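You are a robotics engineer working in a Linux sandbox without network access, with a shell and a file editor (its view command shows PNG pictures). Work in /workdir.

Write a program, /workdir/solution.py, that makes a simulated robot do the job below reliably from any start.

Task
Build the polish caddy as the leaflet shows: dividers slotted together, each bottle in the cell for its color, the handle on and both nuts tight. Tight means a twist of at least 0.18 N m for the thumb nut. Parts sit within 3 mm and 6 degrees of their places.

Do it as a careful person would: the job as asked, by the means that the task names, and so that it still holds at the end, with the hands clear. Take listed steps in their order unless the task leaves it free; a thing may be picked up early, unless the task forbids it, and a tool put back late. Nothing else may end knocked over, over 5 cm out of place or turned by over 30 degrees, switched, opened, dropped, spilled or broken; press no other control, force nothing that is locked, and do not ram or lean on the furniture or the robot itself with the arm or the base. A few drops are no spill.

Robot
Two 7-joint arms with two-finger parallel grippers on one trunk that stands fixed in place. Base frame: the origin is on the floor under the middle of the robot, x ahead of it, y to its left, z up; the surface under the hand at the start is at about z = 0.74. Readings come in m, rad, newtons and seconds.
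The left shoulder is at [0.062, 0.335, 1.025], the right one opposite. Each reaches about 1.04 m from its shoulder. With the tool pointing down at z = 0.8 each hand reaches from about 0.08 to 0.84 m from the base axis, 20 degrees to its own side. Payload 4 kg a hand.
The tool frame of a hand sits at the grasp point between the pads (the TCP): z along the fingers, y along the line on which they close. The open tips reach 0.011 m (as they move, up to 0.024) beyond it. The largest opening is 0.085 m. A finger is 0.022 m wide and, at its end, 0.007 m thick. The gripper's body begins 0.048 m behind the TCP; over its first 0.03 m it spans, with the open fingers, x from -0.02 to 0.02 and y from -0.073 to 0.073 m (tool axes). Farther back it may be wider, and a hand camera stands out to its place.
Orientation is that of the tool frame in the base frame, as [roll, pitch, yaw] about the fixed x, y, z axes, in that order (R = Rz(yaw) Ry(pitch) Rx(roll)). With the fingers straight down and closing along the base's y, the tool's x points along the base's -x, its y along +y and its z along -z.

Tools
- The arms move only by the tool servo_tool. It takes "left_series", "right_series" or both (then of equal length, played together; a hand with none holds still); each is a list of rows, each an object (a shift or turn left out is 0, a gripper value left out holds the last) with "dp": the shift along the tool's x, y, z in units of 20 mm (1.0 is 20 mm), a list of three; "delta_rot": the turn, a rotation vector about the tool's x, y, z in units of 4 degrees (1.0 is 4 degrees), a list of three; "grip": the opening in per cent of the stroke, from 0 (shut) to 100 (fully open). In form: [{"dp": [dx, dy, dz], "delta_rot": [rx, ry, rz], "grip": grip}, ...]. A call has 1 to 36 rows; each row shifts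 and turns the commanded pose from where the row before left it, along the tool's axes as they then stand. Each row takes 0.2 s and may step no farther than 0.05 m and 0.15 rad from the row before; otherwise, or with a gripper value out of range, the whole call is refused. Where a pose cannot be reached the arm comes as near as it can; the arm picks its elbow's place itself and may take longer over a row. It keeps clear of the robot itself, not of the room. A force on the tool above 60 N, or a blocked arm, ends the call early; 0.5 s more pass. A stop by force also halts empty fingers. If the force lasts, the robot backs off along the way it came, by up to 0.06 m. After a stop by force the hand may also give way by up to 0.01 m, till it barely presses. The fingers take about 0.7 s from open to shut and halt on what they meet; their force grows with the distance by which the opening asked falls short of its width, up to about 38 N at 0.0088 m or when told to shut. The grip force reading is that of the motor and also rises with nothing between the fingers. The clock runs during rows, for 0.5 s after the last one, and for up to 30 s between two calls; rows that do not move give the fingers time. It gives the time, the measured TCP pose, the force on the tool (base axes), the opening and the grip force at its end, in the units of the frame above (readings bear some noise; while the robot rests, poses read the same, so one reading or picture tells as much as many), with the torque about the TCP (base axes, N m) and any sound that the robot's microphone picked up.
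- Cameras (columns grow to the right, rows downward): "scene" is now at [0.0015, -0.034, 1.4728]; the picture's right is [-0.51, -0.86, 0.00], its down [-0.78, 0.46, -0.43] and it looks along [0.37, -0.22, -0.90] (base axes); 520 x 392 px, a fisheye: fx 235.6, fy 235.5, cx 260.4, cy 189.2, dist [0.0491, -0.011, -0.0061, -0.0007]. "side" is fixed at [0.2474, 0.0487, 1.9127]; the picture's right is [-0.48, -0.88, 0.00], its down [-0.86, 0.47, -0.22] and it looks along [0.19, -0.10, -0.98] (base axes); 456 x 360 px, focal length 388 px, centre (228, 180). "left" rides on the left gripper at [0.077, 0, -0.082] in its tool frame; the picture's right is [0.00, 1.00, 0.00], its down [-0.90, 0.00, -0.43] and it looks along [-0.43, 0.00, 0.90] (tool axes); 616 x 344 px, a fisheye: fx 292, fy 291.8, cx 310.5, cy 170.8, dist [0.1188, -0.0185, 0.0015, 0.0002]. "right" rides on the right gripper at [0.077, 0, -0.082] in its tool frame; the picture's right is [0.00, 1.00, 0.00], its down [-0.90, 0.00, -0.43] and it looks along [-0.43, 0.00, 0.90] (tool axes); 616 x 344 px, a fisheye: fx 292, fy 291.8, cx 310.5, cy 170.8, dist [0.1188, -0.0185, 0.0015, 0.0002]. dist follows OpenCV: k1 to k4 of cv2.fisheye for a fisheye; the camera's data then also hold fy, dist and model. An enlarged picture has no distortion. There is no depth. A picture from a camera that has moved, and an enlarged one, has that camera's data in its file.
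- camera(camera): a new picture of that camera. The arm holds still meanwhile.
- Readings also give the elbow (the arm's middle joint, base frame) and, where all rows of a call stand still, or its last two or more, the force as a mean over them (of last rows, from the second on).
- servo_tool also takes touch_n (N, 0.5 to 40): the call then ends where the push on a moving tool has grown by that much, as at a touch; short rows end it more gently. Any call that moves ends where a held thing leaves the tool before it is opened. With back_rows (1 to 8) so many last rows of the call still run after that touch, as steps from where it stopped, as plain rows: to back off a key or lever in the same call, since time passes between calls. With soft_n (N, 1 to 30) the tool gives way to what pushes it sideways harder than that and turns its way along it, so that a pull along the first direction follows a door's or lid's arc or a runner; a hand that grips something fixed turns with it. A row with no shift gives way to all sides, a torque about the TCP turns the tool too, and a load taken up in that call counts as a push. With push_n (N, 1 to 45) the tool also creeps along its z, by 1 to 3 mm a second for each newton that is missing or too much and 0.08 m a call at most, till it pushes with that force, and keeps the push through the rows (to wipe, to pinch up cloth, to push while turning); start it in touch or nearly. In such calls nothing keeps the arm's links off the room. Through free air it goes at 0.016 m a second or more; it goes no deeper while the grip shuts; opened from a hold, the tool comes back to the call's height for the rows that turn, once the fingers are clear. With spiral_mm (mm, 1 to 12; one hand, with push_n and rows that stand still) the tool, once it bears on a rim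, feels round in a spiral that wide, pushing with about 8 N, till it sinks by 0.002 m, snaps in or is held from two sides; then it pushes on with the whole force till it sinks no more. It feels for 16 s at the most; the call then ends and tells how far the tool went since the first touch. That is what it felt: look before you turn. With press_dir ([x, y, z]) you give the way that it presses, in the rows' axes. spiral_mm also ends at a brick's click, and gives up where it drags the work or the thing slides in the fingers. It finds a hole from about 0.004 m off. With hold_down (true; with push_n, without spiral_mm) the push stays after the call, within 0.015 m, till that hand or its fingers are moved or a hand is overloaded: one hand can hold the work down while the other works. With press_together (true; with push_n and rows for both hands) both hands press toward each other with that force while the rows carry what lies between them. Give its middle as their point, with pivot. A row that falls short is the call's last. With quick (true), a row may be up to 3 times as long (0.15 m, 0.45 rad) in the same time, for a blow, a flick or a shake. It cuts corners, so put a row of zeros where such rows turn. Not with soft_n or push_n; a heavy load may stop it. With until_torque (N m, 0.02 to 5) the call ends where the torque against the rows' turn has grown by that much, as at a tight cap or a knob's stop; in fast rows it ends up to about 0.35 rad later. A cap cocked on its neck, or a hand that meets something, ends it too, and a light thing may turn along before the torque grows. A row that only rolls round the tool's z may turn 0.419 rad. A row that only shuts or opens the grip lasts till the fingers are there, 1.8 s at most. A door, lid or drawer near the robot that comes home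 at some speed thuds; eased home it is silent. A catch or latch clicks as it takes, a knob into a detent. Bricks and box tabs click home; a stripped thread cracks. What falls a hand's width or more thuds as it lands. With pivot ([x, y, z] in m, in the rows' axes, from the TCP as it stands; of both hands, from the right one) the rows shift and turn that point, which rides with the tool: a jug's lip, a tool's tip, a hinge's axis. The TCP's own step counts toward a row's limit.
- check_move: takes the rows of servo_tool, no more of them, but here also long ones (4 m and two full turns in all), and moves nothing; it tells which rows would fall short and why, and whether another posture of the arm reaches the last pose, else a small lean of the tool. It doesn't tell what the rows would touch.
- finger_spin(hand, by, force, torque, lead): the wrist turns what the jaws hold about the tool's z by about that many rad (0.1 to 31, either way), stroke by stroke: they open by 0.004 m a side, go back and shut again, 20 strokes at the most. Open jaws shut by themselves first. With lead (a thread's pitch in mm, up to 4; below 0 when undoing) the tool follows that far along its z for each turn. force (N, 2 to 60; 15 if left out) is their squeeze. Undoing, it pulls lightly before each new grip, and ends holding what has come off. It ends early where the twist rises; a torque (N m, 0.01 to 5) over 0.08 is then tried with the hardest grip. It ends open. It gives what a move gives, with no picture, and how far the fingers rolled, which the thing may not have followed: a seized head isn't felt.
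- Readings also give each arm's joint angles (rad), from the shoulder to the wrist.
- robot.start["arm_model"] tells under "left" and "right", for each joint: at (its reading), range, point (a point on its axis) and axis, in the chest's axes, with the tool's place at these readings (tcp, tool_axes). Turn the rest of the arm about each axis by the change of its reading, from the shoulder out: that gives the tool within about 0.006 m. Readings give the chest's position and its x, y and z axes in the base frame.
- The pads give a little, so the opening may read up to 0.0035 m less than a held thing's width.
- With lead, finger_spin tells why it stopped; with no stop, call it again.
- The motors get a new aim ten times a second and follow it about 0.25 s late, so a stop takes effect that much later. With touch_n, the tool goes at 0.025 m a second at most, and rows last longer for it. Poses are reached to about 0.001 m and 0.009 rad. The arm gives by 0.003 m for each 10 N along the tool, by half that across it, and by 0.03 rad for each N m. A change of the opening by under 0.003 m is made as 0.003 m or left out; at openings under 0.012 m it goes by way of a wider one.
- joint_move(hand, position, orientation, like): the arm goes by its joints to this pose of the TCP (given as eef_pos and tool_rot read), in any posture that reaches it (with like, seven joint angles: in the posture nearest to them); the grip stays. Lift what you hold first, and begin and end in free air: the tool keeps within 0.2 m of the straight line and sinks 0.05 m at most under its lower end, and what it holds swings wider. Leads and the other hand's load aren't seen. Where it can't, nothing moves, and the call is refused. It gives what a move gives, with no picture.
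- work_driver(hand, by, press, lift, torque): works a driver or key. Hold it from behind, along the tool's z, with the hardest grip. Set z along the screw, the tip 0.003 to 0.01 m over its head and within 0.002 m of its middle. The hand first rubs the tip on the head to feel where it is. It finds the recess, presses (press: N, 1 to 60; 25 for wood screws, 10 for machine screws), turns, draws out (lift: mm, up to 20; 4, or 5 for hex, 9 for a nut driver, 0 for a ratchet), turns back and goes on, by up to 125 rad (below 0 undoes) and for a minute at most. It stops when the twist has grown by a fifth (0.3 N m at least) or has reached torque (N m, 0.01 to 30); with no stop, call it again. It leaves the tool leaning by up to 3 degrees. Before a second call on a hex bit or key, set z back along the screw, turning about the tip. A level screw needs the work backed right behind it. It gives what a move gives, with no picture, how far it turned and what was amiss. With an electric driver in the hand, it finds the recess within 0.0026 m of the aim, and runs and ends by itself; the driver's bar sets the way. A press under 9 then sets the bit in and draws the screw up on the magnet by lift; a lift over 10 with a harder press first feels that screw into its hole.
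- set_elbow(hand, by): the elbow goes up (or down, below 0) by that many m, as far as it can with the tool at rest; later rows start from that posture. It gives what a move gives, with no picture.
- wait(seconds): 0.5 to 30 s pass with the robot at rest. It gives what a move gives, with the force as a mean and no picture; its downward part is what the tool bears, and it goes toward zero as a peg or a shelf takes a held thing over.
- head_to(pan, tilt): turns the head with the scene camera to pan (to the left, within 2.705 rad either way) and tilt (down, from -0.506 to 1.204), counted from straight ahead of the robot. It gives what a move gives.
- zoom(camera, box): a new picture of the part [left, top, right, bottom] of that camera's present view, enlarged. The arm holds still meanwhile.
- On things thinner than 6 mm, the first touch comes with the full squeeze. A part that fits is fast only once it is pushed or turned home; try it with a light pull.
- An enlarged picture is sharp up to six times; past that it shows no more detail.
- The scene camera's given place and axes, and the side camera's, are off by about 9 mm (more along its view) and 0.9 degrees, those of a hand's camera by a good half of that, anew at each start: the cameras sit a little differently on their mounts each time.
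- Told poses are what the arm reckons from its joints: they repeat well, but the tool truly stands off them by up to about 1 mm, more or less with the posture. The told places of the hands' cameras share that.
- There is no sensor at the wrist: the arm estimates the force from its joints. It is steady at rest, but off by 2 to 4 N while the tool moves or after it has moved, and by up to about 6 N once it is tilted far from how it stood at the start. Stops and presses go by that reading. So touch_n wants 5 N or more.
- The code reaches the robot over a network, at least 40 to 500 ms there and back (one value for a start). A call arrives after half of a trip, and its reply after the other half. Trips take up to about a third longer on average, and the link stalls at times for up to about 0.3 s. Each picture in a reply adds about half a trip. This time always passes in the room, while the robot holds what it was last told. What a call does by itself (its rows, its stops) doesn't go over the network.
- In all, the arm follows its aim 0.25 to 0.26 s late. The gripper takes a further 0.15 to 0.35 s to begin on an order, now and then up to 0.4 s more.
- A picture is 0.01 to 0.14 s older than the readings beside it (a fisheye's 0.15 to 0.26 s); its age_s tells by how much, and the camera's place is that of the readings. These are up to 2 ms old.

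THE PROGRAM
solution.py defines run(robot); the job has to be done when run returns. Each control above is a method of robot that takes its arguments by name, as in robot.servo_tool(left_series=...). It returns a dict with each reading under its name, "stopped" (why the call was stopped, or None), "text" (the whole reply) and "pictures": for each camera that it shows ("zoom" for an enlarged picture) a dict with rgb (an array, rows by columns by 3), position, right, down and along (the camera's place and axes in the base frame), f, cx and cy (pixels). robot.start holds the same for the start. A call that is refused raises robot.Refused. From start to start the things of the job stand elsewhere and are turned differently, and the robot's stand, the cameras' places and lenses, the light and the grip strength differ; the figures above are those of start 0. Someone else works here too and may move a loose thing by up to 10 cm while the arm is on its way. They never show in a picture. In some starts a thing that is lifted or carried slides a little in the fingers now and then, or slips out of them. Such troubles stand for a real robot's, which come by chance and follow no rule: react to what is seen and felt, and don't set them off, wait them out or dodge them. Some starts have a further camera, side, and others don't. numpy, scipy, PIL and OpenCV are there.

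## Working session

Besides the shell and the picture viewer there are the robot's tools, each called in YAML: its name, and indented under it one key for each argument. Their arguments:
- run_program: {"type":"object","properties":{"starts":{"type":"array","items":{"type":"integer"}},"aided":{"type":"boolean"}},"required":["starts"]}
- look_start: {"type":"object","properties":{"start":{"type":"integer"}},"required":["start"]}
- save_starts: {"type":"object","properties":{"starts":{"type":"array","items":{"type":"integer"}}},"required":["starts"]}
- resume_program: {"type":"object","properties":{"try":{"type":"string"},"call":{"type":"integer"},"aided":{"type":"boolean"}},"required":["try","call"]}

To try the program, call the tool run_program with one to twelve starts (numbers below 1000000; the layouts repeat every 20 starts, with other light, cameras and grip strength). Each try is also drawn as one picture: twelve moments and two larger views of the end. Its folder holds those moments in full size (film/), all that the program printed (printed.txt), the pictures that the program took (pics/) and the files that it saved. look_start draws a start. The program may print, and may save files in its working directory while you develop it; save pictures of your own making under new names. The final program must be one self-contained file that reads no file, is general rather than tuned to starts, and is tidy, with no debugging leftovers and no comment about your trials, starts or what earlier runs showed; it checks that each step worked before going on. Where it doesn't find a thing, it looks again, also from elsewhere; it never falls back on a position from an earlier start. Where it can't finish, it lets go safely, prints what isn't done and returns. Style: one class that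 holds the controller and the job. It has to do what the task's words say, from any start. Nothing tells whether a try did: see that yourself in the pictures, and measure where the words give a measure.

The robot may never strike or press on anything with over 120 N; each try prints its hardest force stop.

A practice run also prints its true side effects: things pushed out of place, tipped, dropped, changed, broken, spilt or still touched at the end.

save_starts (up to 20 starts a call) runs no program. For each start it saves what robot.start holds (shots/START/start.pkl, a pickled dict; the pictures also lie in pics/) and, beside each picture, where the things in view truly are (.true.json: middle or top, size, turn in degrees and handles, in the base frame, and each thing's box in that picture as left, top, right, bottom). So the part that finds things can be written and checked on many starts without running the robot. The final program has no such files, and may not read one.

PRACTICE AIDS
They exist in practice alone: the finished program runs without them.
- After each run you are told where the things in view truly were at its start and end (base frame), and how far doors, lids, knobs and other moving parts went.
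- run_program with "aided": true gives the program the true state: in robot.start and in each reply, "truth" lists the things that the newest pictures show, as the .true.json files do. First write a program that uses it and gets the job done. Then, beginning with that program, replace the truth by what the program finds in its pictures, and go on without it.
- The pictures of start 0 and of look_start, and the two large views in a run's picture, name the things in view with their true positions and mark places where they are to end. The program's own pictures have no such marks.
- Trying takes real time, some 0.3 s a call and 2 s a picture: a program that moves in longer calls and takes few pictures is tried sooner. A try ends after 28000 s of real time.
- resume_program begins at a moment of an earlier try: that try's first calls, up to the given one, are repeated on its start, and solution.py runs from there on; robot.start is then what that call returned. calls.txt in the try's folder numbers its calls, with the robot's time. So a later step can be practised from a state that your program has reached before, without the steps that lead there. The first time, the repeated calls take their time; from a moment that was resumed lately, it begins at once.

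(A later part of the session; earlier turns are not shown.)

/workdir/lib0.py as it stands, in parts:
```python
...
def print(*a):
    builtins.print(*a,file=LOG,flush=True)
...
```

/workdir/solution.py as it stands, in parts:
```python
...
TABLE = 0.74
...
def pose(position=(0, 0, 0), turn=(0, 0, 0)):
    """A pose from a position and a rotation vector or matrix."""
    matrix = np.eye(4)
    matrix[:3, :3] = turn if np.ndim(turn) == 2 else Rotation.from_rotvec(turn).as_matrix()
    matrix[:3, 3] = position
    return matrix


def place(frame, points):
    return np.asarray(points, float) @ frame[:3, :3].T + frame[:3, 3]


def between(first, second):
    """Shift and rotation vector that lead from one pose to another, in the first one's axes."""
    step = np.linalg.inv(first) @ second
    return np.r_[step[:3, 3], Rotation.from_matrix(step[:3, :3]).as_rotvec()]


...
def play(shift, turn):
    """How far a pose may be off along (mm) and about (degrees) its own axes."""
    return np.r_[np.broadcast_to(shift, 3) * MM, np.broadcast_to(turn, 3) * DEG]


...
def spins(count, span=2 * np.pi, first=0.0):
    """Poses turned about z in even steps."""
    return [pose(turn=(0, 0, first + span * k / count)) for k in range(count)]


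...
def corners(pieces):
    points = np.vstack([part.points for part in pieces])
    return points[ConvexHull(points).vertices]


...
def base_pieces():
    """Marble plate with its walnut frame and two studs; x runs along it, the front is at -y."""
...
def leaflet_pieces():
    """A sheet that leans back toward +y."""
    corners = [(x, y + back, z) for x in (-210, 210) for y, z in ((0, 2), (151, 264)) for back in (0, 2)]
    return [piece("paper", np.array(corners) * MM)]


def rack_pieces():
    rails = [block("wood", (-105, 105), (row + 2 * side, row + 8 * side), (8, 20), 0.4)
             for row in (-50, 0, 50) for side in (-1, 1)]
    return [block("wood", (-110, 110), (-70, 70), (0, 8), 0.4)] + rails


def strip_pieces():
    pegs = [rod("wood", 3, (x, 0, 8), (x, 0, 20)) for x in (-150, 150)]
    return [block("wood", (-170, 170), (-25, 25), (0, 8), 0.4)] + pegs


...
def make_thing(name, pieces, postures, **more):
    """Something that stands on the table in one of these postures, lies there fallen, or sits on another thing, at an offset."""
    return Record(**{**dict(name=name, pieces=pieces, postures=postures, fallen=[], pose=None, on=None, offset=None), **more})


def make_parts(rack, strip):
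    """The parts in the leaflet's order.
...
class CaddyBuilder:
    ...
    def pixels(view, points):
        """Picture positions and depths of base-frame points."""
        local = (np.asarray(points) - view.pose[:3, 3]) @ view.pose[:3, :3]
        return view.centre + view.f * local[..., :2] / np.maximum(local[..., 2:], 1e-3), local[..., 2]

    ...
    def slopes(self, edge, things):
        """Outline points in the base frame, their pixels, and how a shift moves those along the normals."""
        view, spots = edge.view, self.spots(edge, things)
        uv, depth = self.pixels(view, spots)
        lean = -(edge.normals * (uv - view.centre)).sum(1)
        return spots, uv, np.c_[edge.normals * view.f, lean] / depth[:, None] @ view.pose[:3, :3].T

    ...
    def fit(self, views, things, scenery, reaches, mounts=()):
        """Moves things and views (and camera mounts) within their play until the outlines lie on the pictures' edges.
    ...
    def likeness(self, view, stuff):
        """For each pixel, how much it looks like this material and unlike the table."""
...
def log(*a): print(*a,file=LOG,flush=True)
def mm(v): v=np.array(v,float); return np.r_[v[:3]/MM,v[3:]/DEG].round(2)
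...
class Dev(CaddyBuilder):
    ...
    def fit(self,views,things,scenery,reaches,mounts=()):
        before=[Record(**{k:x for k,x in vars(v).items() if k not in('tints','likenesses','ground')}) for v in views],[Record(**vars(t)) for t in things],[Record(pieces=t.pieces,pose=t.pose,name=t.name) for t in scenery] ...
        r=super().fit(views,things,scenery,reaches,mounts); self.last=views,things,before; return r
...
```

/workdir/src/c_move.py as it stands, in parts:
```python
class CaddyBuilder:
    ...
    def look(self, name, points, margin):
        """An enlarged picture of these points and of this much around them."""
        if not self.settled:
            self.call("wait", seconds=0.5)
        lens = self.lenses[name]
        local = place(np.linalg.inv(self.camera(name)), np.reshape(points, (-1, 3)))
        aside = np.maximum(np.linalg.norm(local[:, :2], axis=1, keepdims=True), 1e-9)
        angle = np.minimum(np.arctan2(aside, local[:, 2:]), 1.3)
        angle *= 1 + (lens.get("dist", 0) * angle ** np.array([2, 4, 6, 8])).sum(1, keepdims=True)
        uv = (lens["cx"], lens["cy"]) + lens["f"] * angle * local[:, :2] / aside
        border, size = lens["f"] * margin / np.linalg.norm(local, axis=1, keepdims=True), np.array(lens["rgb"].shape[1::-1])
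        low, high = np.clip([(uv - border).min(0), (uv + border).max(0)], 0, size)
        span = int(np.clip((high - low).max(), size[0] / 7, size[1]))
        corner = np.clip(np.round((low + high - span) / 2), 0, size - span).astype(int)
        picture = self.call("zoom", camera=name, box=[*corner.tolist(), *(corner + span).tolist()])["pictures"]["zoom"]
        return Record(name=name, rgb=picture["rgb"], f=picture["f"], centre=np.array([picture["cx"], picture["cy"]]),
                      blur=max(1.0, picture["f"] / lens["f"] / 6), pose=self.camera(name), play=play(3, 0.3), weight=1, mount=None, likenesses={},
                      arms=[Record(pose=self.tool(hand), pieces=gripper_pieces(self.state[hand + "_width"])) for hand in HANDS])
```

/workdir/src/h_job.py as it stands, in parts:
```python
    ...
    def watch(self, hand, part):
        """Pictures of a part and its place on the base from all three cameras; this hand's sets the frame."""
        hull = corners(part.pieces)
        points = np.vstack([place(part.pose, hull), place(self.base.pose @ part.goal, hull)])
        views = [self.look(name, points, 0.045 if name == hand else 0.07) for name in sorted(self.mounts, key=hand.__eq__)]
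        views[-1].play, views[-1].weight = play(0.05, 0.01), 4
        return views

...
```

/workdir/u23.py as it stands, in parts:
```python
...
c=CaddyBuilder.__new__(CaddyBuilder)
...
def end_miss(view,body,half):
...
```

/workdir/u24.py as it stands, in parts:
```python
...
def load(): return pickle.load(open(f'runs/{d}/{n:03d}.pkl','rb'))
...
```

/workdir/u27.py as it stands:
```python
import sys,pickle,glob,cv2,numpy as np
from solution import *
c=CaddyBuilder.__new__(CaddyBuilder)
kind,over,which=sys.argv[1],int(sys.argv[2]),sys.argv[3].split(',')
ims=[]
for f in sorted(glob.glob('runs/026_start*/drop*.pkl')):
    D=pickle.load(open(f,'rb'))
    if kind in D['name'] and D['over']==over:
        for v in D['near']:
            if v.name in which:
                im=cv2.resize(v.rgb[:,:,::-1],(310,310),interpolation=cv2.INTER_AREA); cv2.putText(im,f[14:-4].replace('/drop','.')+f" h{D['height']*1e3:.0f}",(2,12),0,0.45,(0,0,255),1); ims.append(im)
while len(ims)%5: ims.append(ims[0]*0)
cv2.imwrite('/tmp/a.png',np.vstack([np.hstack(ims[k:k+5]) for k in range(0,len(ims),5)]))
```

View /tmp/a.png

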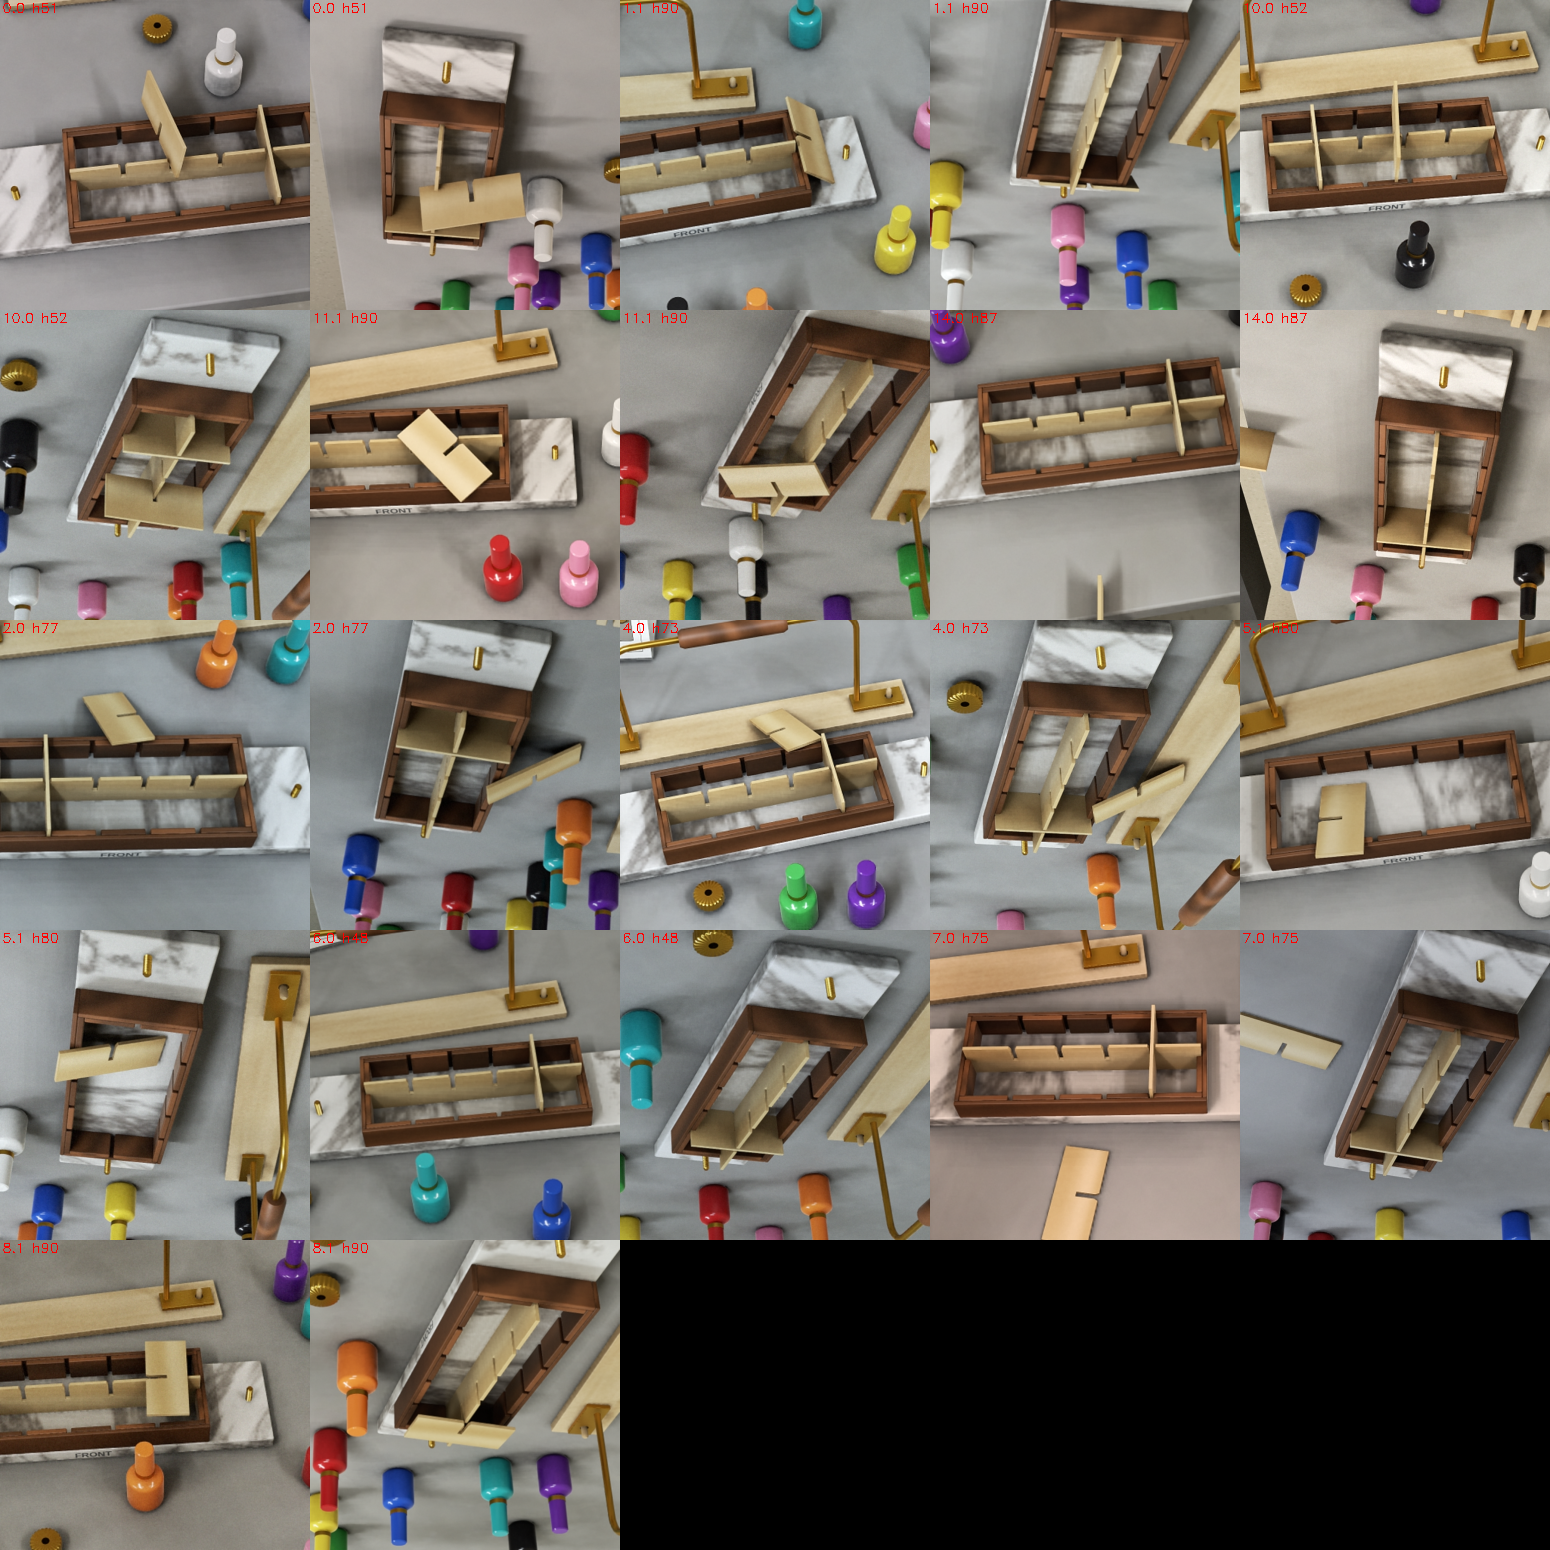

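```bash
cd /workdir && python3 - <<'E'
import pickle,numpy as np
from solution import *
from u23 import end_miss,c
for pz,w in ((3,4),(12,1),(12,4),(12,10)):
  print('play',pz,'w',w)
  for n in (4,5,8,11):
    views,things,scenery,reaches=pickle.load(open(f'runs/026_start9/{n:03d}.pkl','rb'))
    for v in views: v.weight=1
    for v in views[:2]: v.play=play((3,3,pz),0.3)
    views[-1].weight=w; p=things[1].pose; q=[v.pose for v in views]
    c.fit(views,things,scenery,reaches); print('  ',n,mm(between(p,things[1].pose)),round(end_miss(views[-1],things[1],0),1),[mm(between(a,v.pose))[:3] for a,v in zip(q,views[:2])])
# base alone in the scene view
views,things,scenery,reaches=pickle.load(open(f'runs/026_start9/005.pkl','rb'))
v=views[1]; v.weight=1; v.play=play(20,2); b=things[0]; b.play=play(0,0); q=v.pose
e=c.fit([v],[b],scenery+[things[1]],np.geomspace(5e-3,8e-4,7))[0]; print(mm(between(q,v.pose)),b.match)
spots,uv,sl=c.slopes(e,[b]); L=place(np.linalg.inv(b.pose),spots)*1e3; s=sl@b.pose[:3,0]; m=np.abs(s)>0.7*np.linalg.norm(sl,axis=1)
for x in sorted(set(np.round(L[m,0]/3).astype(int))):
    q=m&(np.round(L[:,0]/3)==x)
    if q.sum()>3: print(round(L[q,0].mean(),1),'z',round(L[q,2].mean()),q.sum(),'tr',e.trust[q].mean().round(1),'st',e.strength[q].mean().round(1),'miss',np.median(e.miss[q]/s[q]*1e3).round(2))
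E
```

```text
play 3 w 4
   4 [ 0.46  0.62 -0.34  0.48  0.11 -0.04] -1.5 [array([ 0.4 , -0.14, -0.32]), array([0.52, 1.31, 0.74])]
   5 [-1.25  0.2   2.15  0.11  0.67 -0.29] 0.0 [array([-0.96,  0.05, -0.6 ]), array([0.04, 0.94, 0.99])]
   8 [ 0.33  0.13  2.36 -0.5   0.51 -0.34] -1.5 [array([ 0.44,  0.25, -1.44]), array([0.56, 0.87, 1.39])]
   11 [ 0.34  0.06  2.62 -0.52  0.41 -0.31] -2.0 [array([-0.22,  0.7 , -1.51]), array([0.25, 1.05, 1.05])]
play 12 w 1
   4 [-1.17  0.58  0.1   0.24  0.01 -0.01] 0.0 [array([-0.09, -0.29, -0.53]), array([0.35, 1.06, 7.3 ])]
   5 [ 0.25  0.05  1.94 -0.24  0.19 -0.1 ] -1.5 [array([-0.57, -0.51, -0.44]), array([0.23, 1.26, 2.37])]
   8 [ 0.36  0.06  2.11 -0.55  0.24 -0.25] -1.5 [array([ 0.21, -0.21, -1.89]), array([0.26, 1.02, 1.67])]
   11 [ 0.19 -0.01  2.15 -0.61  0.09 -0.21] -1.8 [array([-0.36,  0.12, -2.07]), array([0.21, 1.11, 1.75])]
play 12 w 4
   4 [-1.2   0.65  0.32  0.36  0.08 -0.07] 0.0 [array([ 0.01, -0.14, -0.5 ]), array([0.24, 0.94, 7.61])]
   5 [-1.3   0.16  2.27 -0.3   0.56 -0.24] 0.0 [array([-0.71,  0.04, -0.46]), array([1.02, 1.87, 7.38])]
   8 [ 0.32  0.13  2.4  -0.5   0.5  -0.35] -1.5 [array([ 0.32,  0.38, -1.86]), array([0.35, 1.  , 1.88])]
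   11 [ 0.15  0.08  2.65 -0.52  0.41 -0.32] -1.8 [array([-0.34,  0.78, -1.92]), array([0.26, 1.2 , 1.77])]
play 12 w 10
   4 [-1.18  0.71  0.35  0.63  0.25 -0.14] 0.0 [array([-0.14, -0.11, -0.5 ]), array([0.21, 0.67, 7.49])]
   5 [-1.29  0.19  2.33  0.11  0.75 -0.29] 0.0 [array([-0.95,  0.54, -1.03]), array([1.09, 1.36, 6.74])]
   8 [-1.22  0.18  2.53 -0.7   0.56 -0.4 ] 0.0 [array([ 0.51,  0.83, -1.88]), array([1.22, 1.61, 6.96])]
   11 [-1.67  0.16  2.59 -0.64  0.53 -0.42] 0.0 [array([-0.23,  1.01, -1.86]), array([0.47, 1.56, 2.  ])]
[ 0.16 13.19  8.37  0.9   0.11  0.07] 0.9267775969555598
-168.0 z 1 31 tr 0.3 st 0.9 miss -0.11
-152.8 z 22 9 tr 0.7 st 0.9 miss -0.72
-147.2 z 22 9 tr 0.8 st 1.0 miss 0.33
-107.5 z 17 33 tr 0.3 st 0.3 miss 0.25
-98.6 z 37 17 tr 0.9 st 1.0 miss 0.1
-62.0 z 36 5 tr 0.8 st 0.9 miss -0.28
-58.0 z 31 9 tr 0.3 st 0.8 miss 0.28
62.0 z 31 8 tr 0.3 st 0.5 miss -0.9
98.6 z 15 13 tr 0.3 st 0.9 miss 0.2
103.4 z 35 4 tr 0.2 st 0.5 miss -0.93
107.5 z 35 25 tr 1.0 st 1.0 miss 0.12
147.7 z 21 8 tr 0.8 st 1.0 miss 0.05
152.3 z 23 8 tr 0.9 st 1.0 miss 0.7
168.0 z 13 31 tr 1.0 st 1.0 miss -0.1
```

```bash
cd /workdir && sed -i 's/play(0.05, 0.01), 4/play(0.05, 0.01), 6/' src/h_job.py && sed -i 's/play=play(3, 0.3), weight=1/play=play((3, 3, 7), 0.3), weight=1/' src/c_move.py && ./mk.sh
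python3 u27.py handle 0 scene,right; cp /tmp/a.png /tmp/b.png; python3 u27.py bottle 1 scene;  cp /tmp/a.png /tmp/c.png; python3 u27.py nut 0 scene; python3 -c "
import cv2,numpy as np
a=cv2.imread('/tmp/a.png'); c=cv2.imread('/tmp/c.png'); cv2.imwrite('/tmp/a.png',np.vstack([c,cv2.resize(np.hstack([a[:620],a[620:1240]]),None,fx=.5,fy=.5)]))"
```

```text
1352 solution.py
```

View /tmp/b.png

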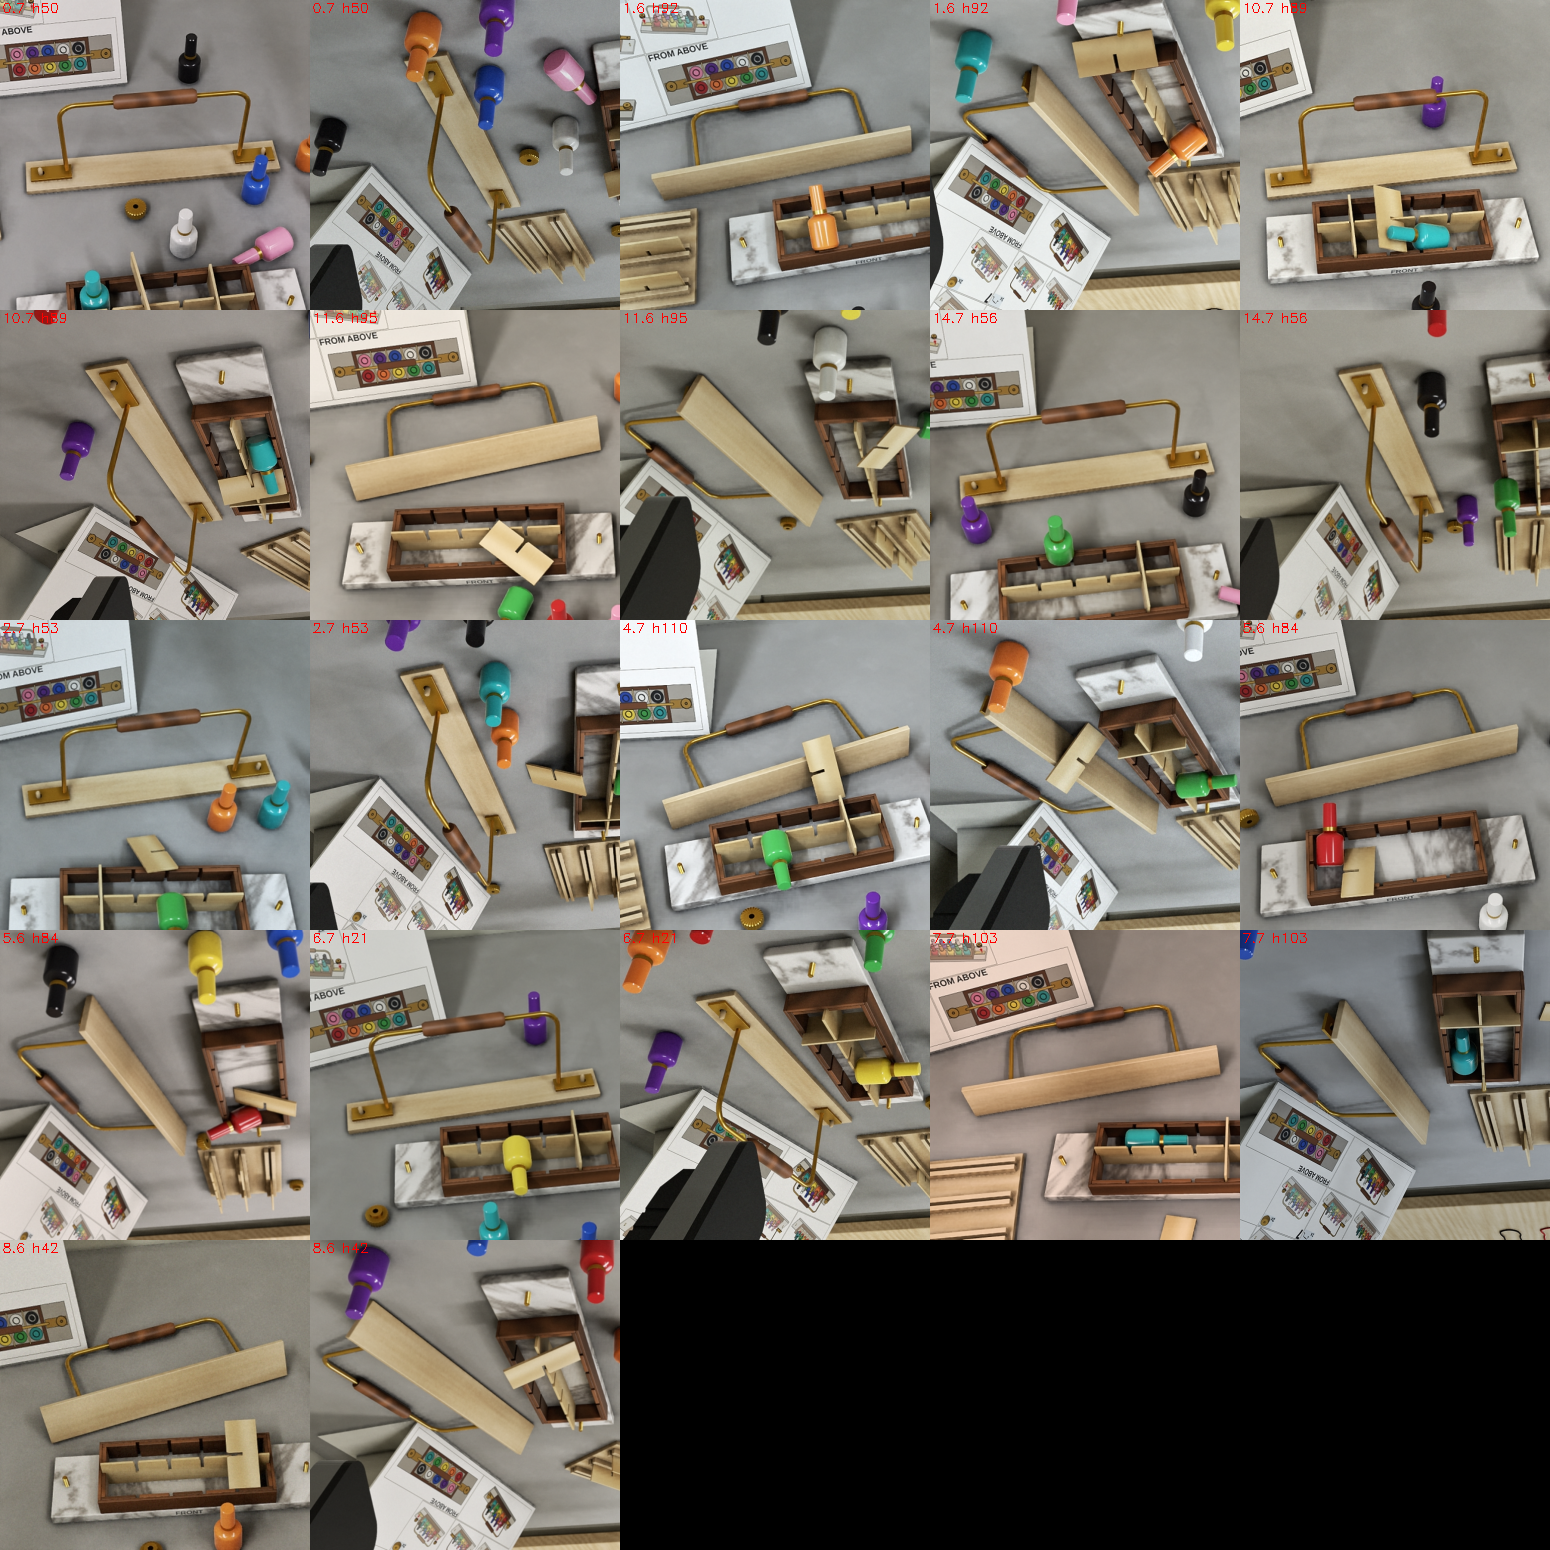

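View /tmp/a.png

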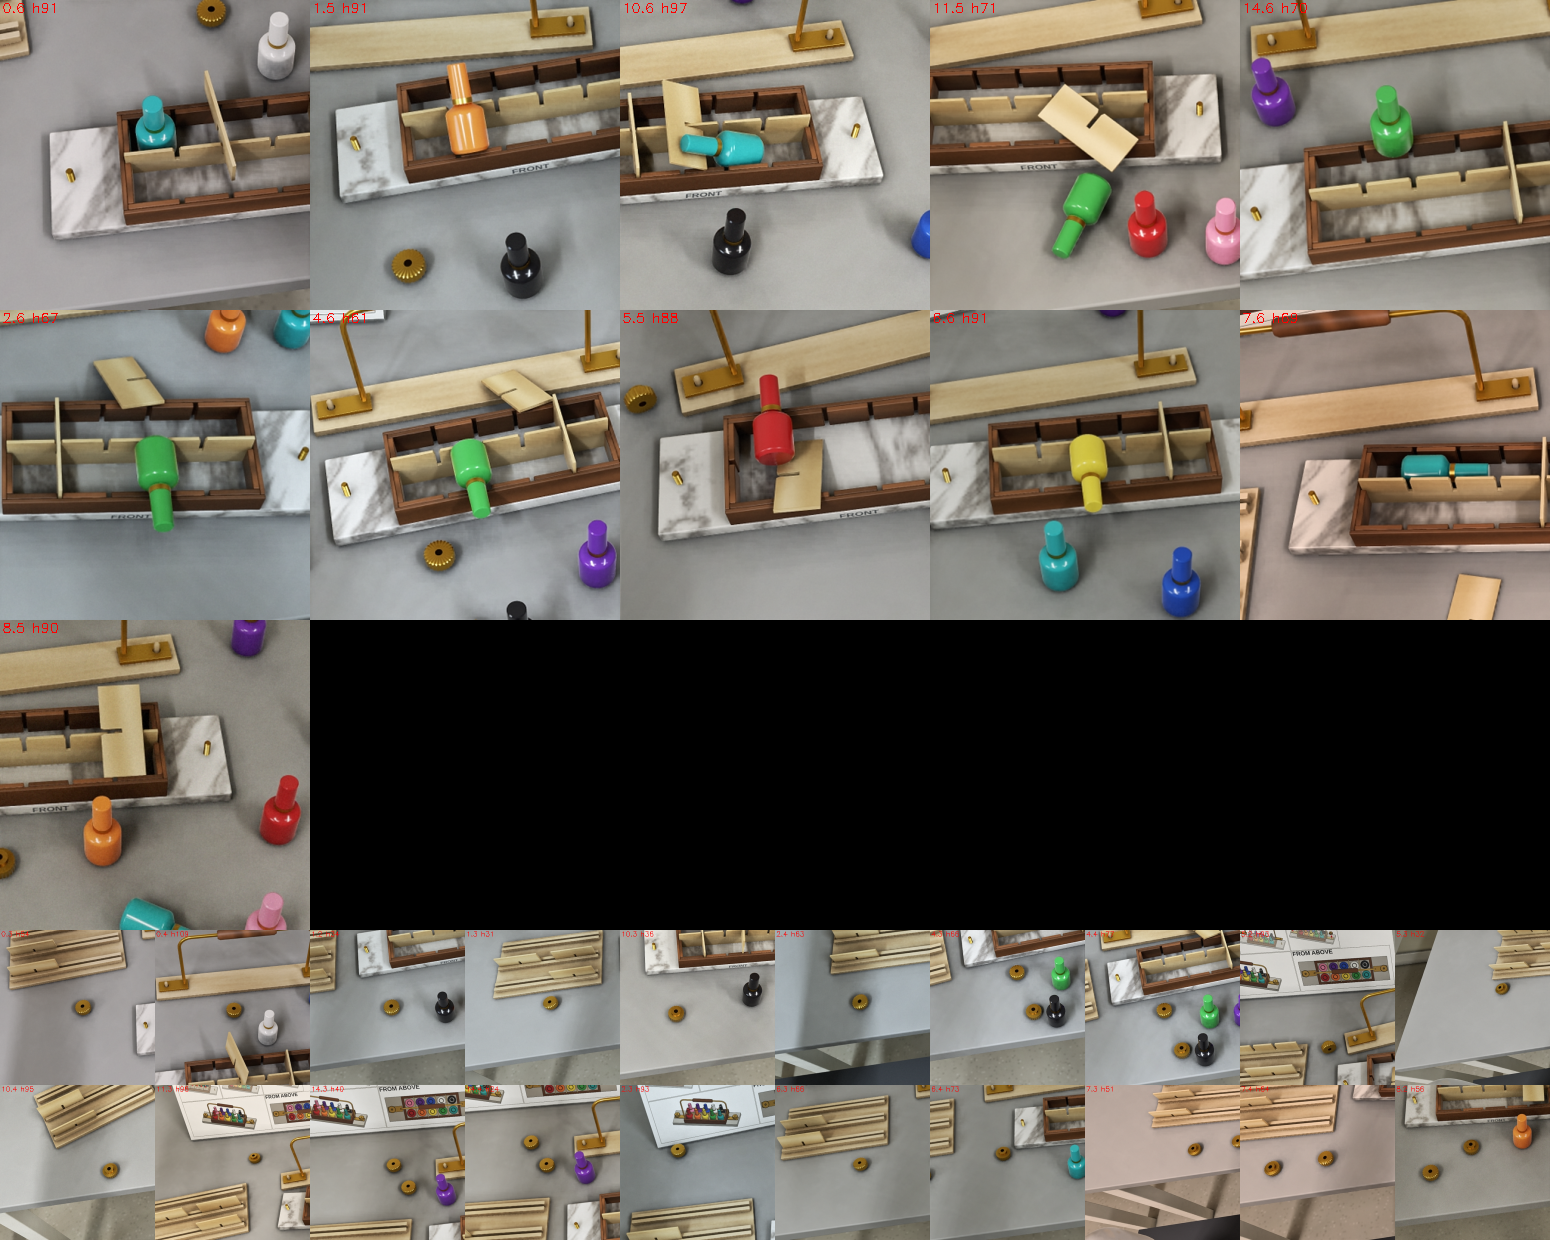

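```bash
cd /workdir && cat > dd.py <<'E'
import sys,pickle,glob,cv2,numpy as np
from solution import *
def load(f):
    D=pickle.load(open(f,'rb')); c=CaddyBuilder.__new__(CaddyBuilder)
    S=pickle.load(open(sorted(glob.glob(f.rsplit('/',1)[0]+'/state_*.pkl'),key=len)[0],'rb'))
    c.base=make_thing("base", base_pieces(), spins(30,np.pi)); c.rack=make_thing("rack", rack_pieces(),spins(30,np.pi,-np.pi)); c.strip=make_thing("handle's stand", strip_pieces(),spins(45,np.pi)); c.leaflet=make_thing('leaflet',leaflet_pieces(),[])
    c.parts=make_parts(c.rack,c.strip); c.held={}; c.shoulders,c.senses,c.mounts=S['shoulders'],S['senses'],S['mounts']
    allt={t.name:t for t in [c.base,c.rack,c.strip,c.leaflet]+c.parts}; c.things={}
    for n,t in D['things'].items(): allt[n].pose=t.pose; c.things[n]=allt[n]
    part=allt[D['name']]; part.pose=D['origin']; part.on=None; c.things[part.name]=part
    for p in c.parts:
        if p.name not in c.things: p.on=None
        elif p.on and np.abs(p.on.pose@p.offset-p.pose).max()>0.02: p.on=c.base; p.offset=np.linalg.inv(c.base.pose)@p.pose
    for k in('before','after','near'):
        for v in D[k]: v.weight=1; v.play=play((3,3,7),0.3)
    return c,part,D
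E
cat > u28.py <<'E'
from dd import *
rows=[]
for key in sys.argv[1:]:
    s,k=key.split('.'); c,part,D=load(f'runs/026_start{s}/drop{k}.pkl'); ims=[]
    ctr=place(D['at'],corners(part.pieces)).mean(0); ctr[2]=TABLE+0.02
    sc=min(range(3),key=lambda i:np.abs(c.pixels(D['after'][i],ctr)[0]-260).max())
    for i in (sc,3,4):
        a,b=D['after'][i],D['before'][i]
        now,before=(np.log(cv2.GaussianBlur(v.rgb.astype(np.float32),(0,0),1)+12) for v in (a,b))
        g=np.median(now-before,axis=(0,1)); now-=g
        K=np.ones((3,3)); ch=np.maximum(now-cv2.dilate(before,K),cv2.erode(before,K)-now).max(2)
        nov=np.clip(ch/0.08,0,1); lk=c.likeness(a,part.pieces[0].stuff)
        uv=c.pixels(a,ctr)[0]; M=np.array([[1.3,0,128-1.3*uv[0]],[0,1.3,128-1.3*uv[1]]])
        ims+=[cv2.warpAffine(x,M,(256,256)) for x in (a.rgb[:,:,::-1],np.uint8(np.dstack([nov,nov*lk,nov*lk])*255))]
        if i!=sc: print(key,g.round(3),mm(between(a.pose,b.pose)),end=' ')
    print(); rows.append(np.hstack(ims))
cv2.imwrite('/tmp/a.png',np.vstack(rows))
E
python3 u28.py 4.0 10.0 0.1 5.4 7.3 6.6
```

```text
4.0 [-0.05 -0.05 -0.05] [-1.77  3.46 -1.7   0.29  0.03  0.44] 4.0 [-0.01 -0.01 -0.01] [ 0.  0.  0. -0.  0. -0.] 
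10.0 [-0.01 -0.01 -0.01] [ 0.1   0.01  0.02 -0.    0.   -0.  ] 10.0 [0.01 0.01 0.01] [-2.    0.8  -8.    0.35  0.28  0.24] 
0.1 [0.01 0.01 0.01] [-1.77  2.94 -0.23  0.12  0.41 -0.02] 0.1 [0.06 0.06 0.06] [ 0.  0.  0.  0. -0. -0.] 
5.4 [0.06 0.06 0.06] [ 0. -0.  0.  0.  0. -0.] 5.4 [-0.02 -0.02 -0.02] [ -1.97  -3.44 -12.22   0.23   0.47   0.11] 
7.3 [0.04 0.04 0.04] [ 1.81  1.69  1.1   0.4  -0.31  0.01] 7.3 [-0.04 -0.04 -0.04] [ 0.  0.  0.  0. -0.  0.] 
6.6 [0.19 0.19 0.19] [-0.  0. -0. -0.  0. -0.] 6.6 [-0.01 -0.01 -0.01] [-0.68 -1.14 -0.51 -0.17  0.    0.06] 
```

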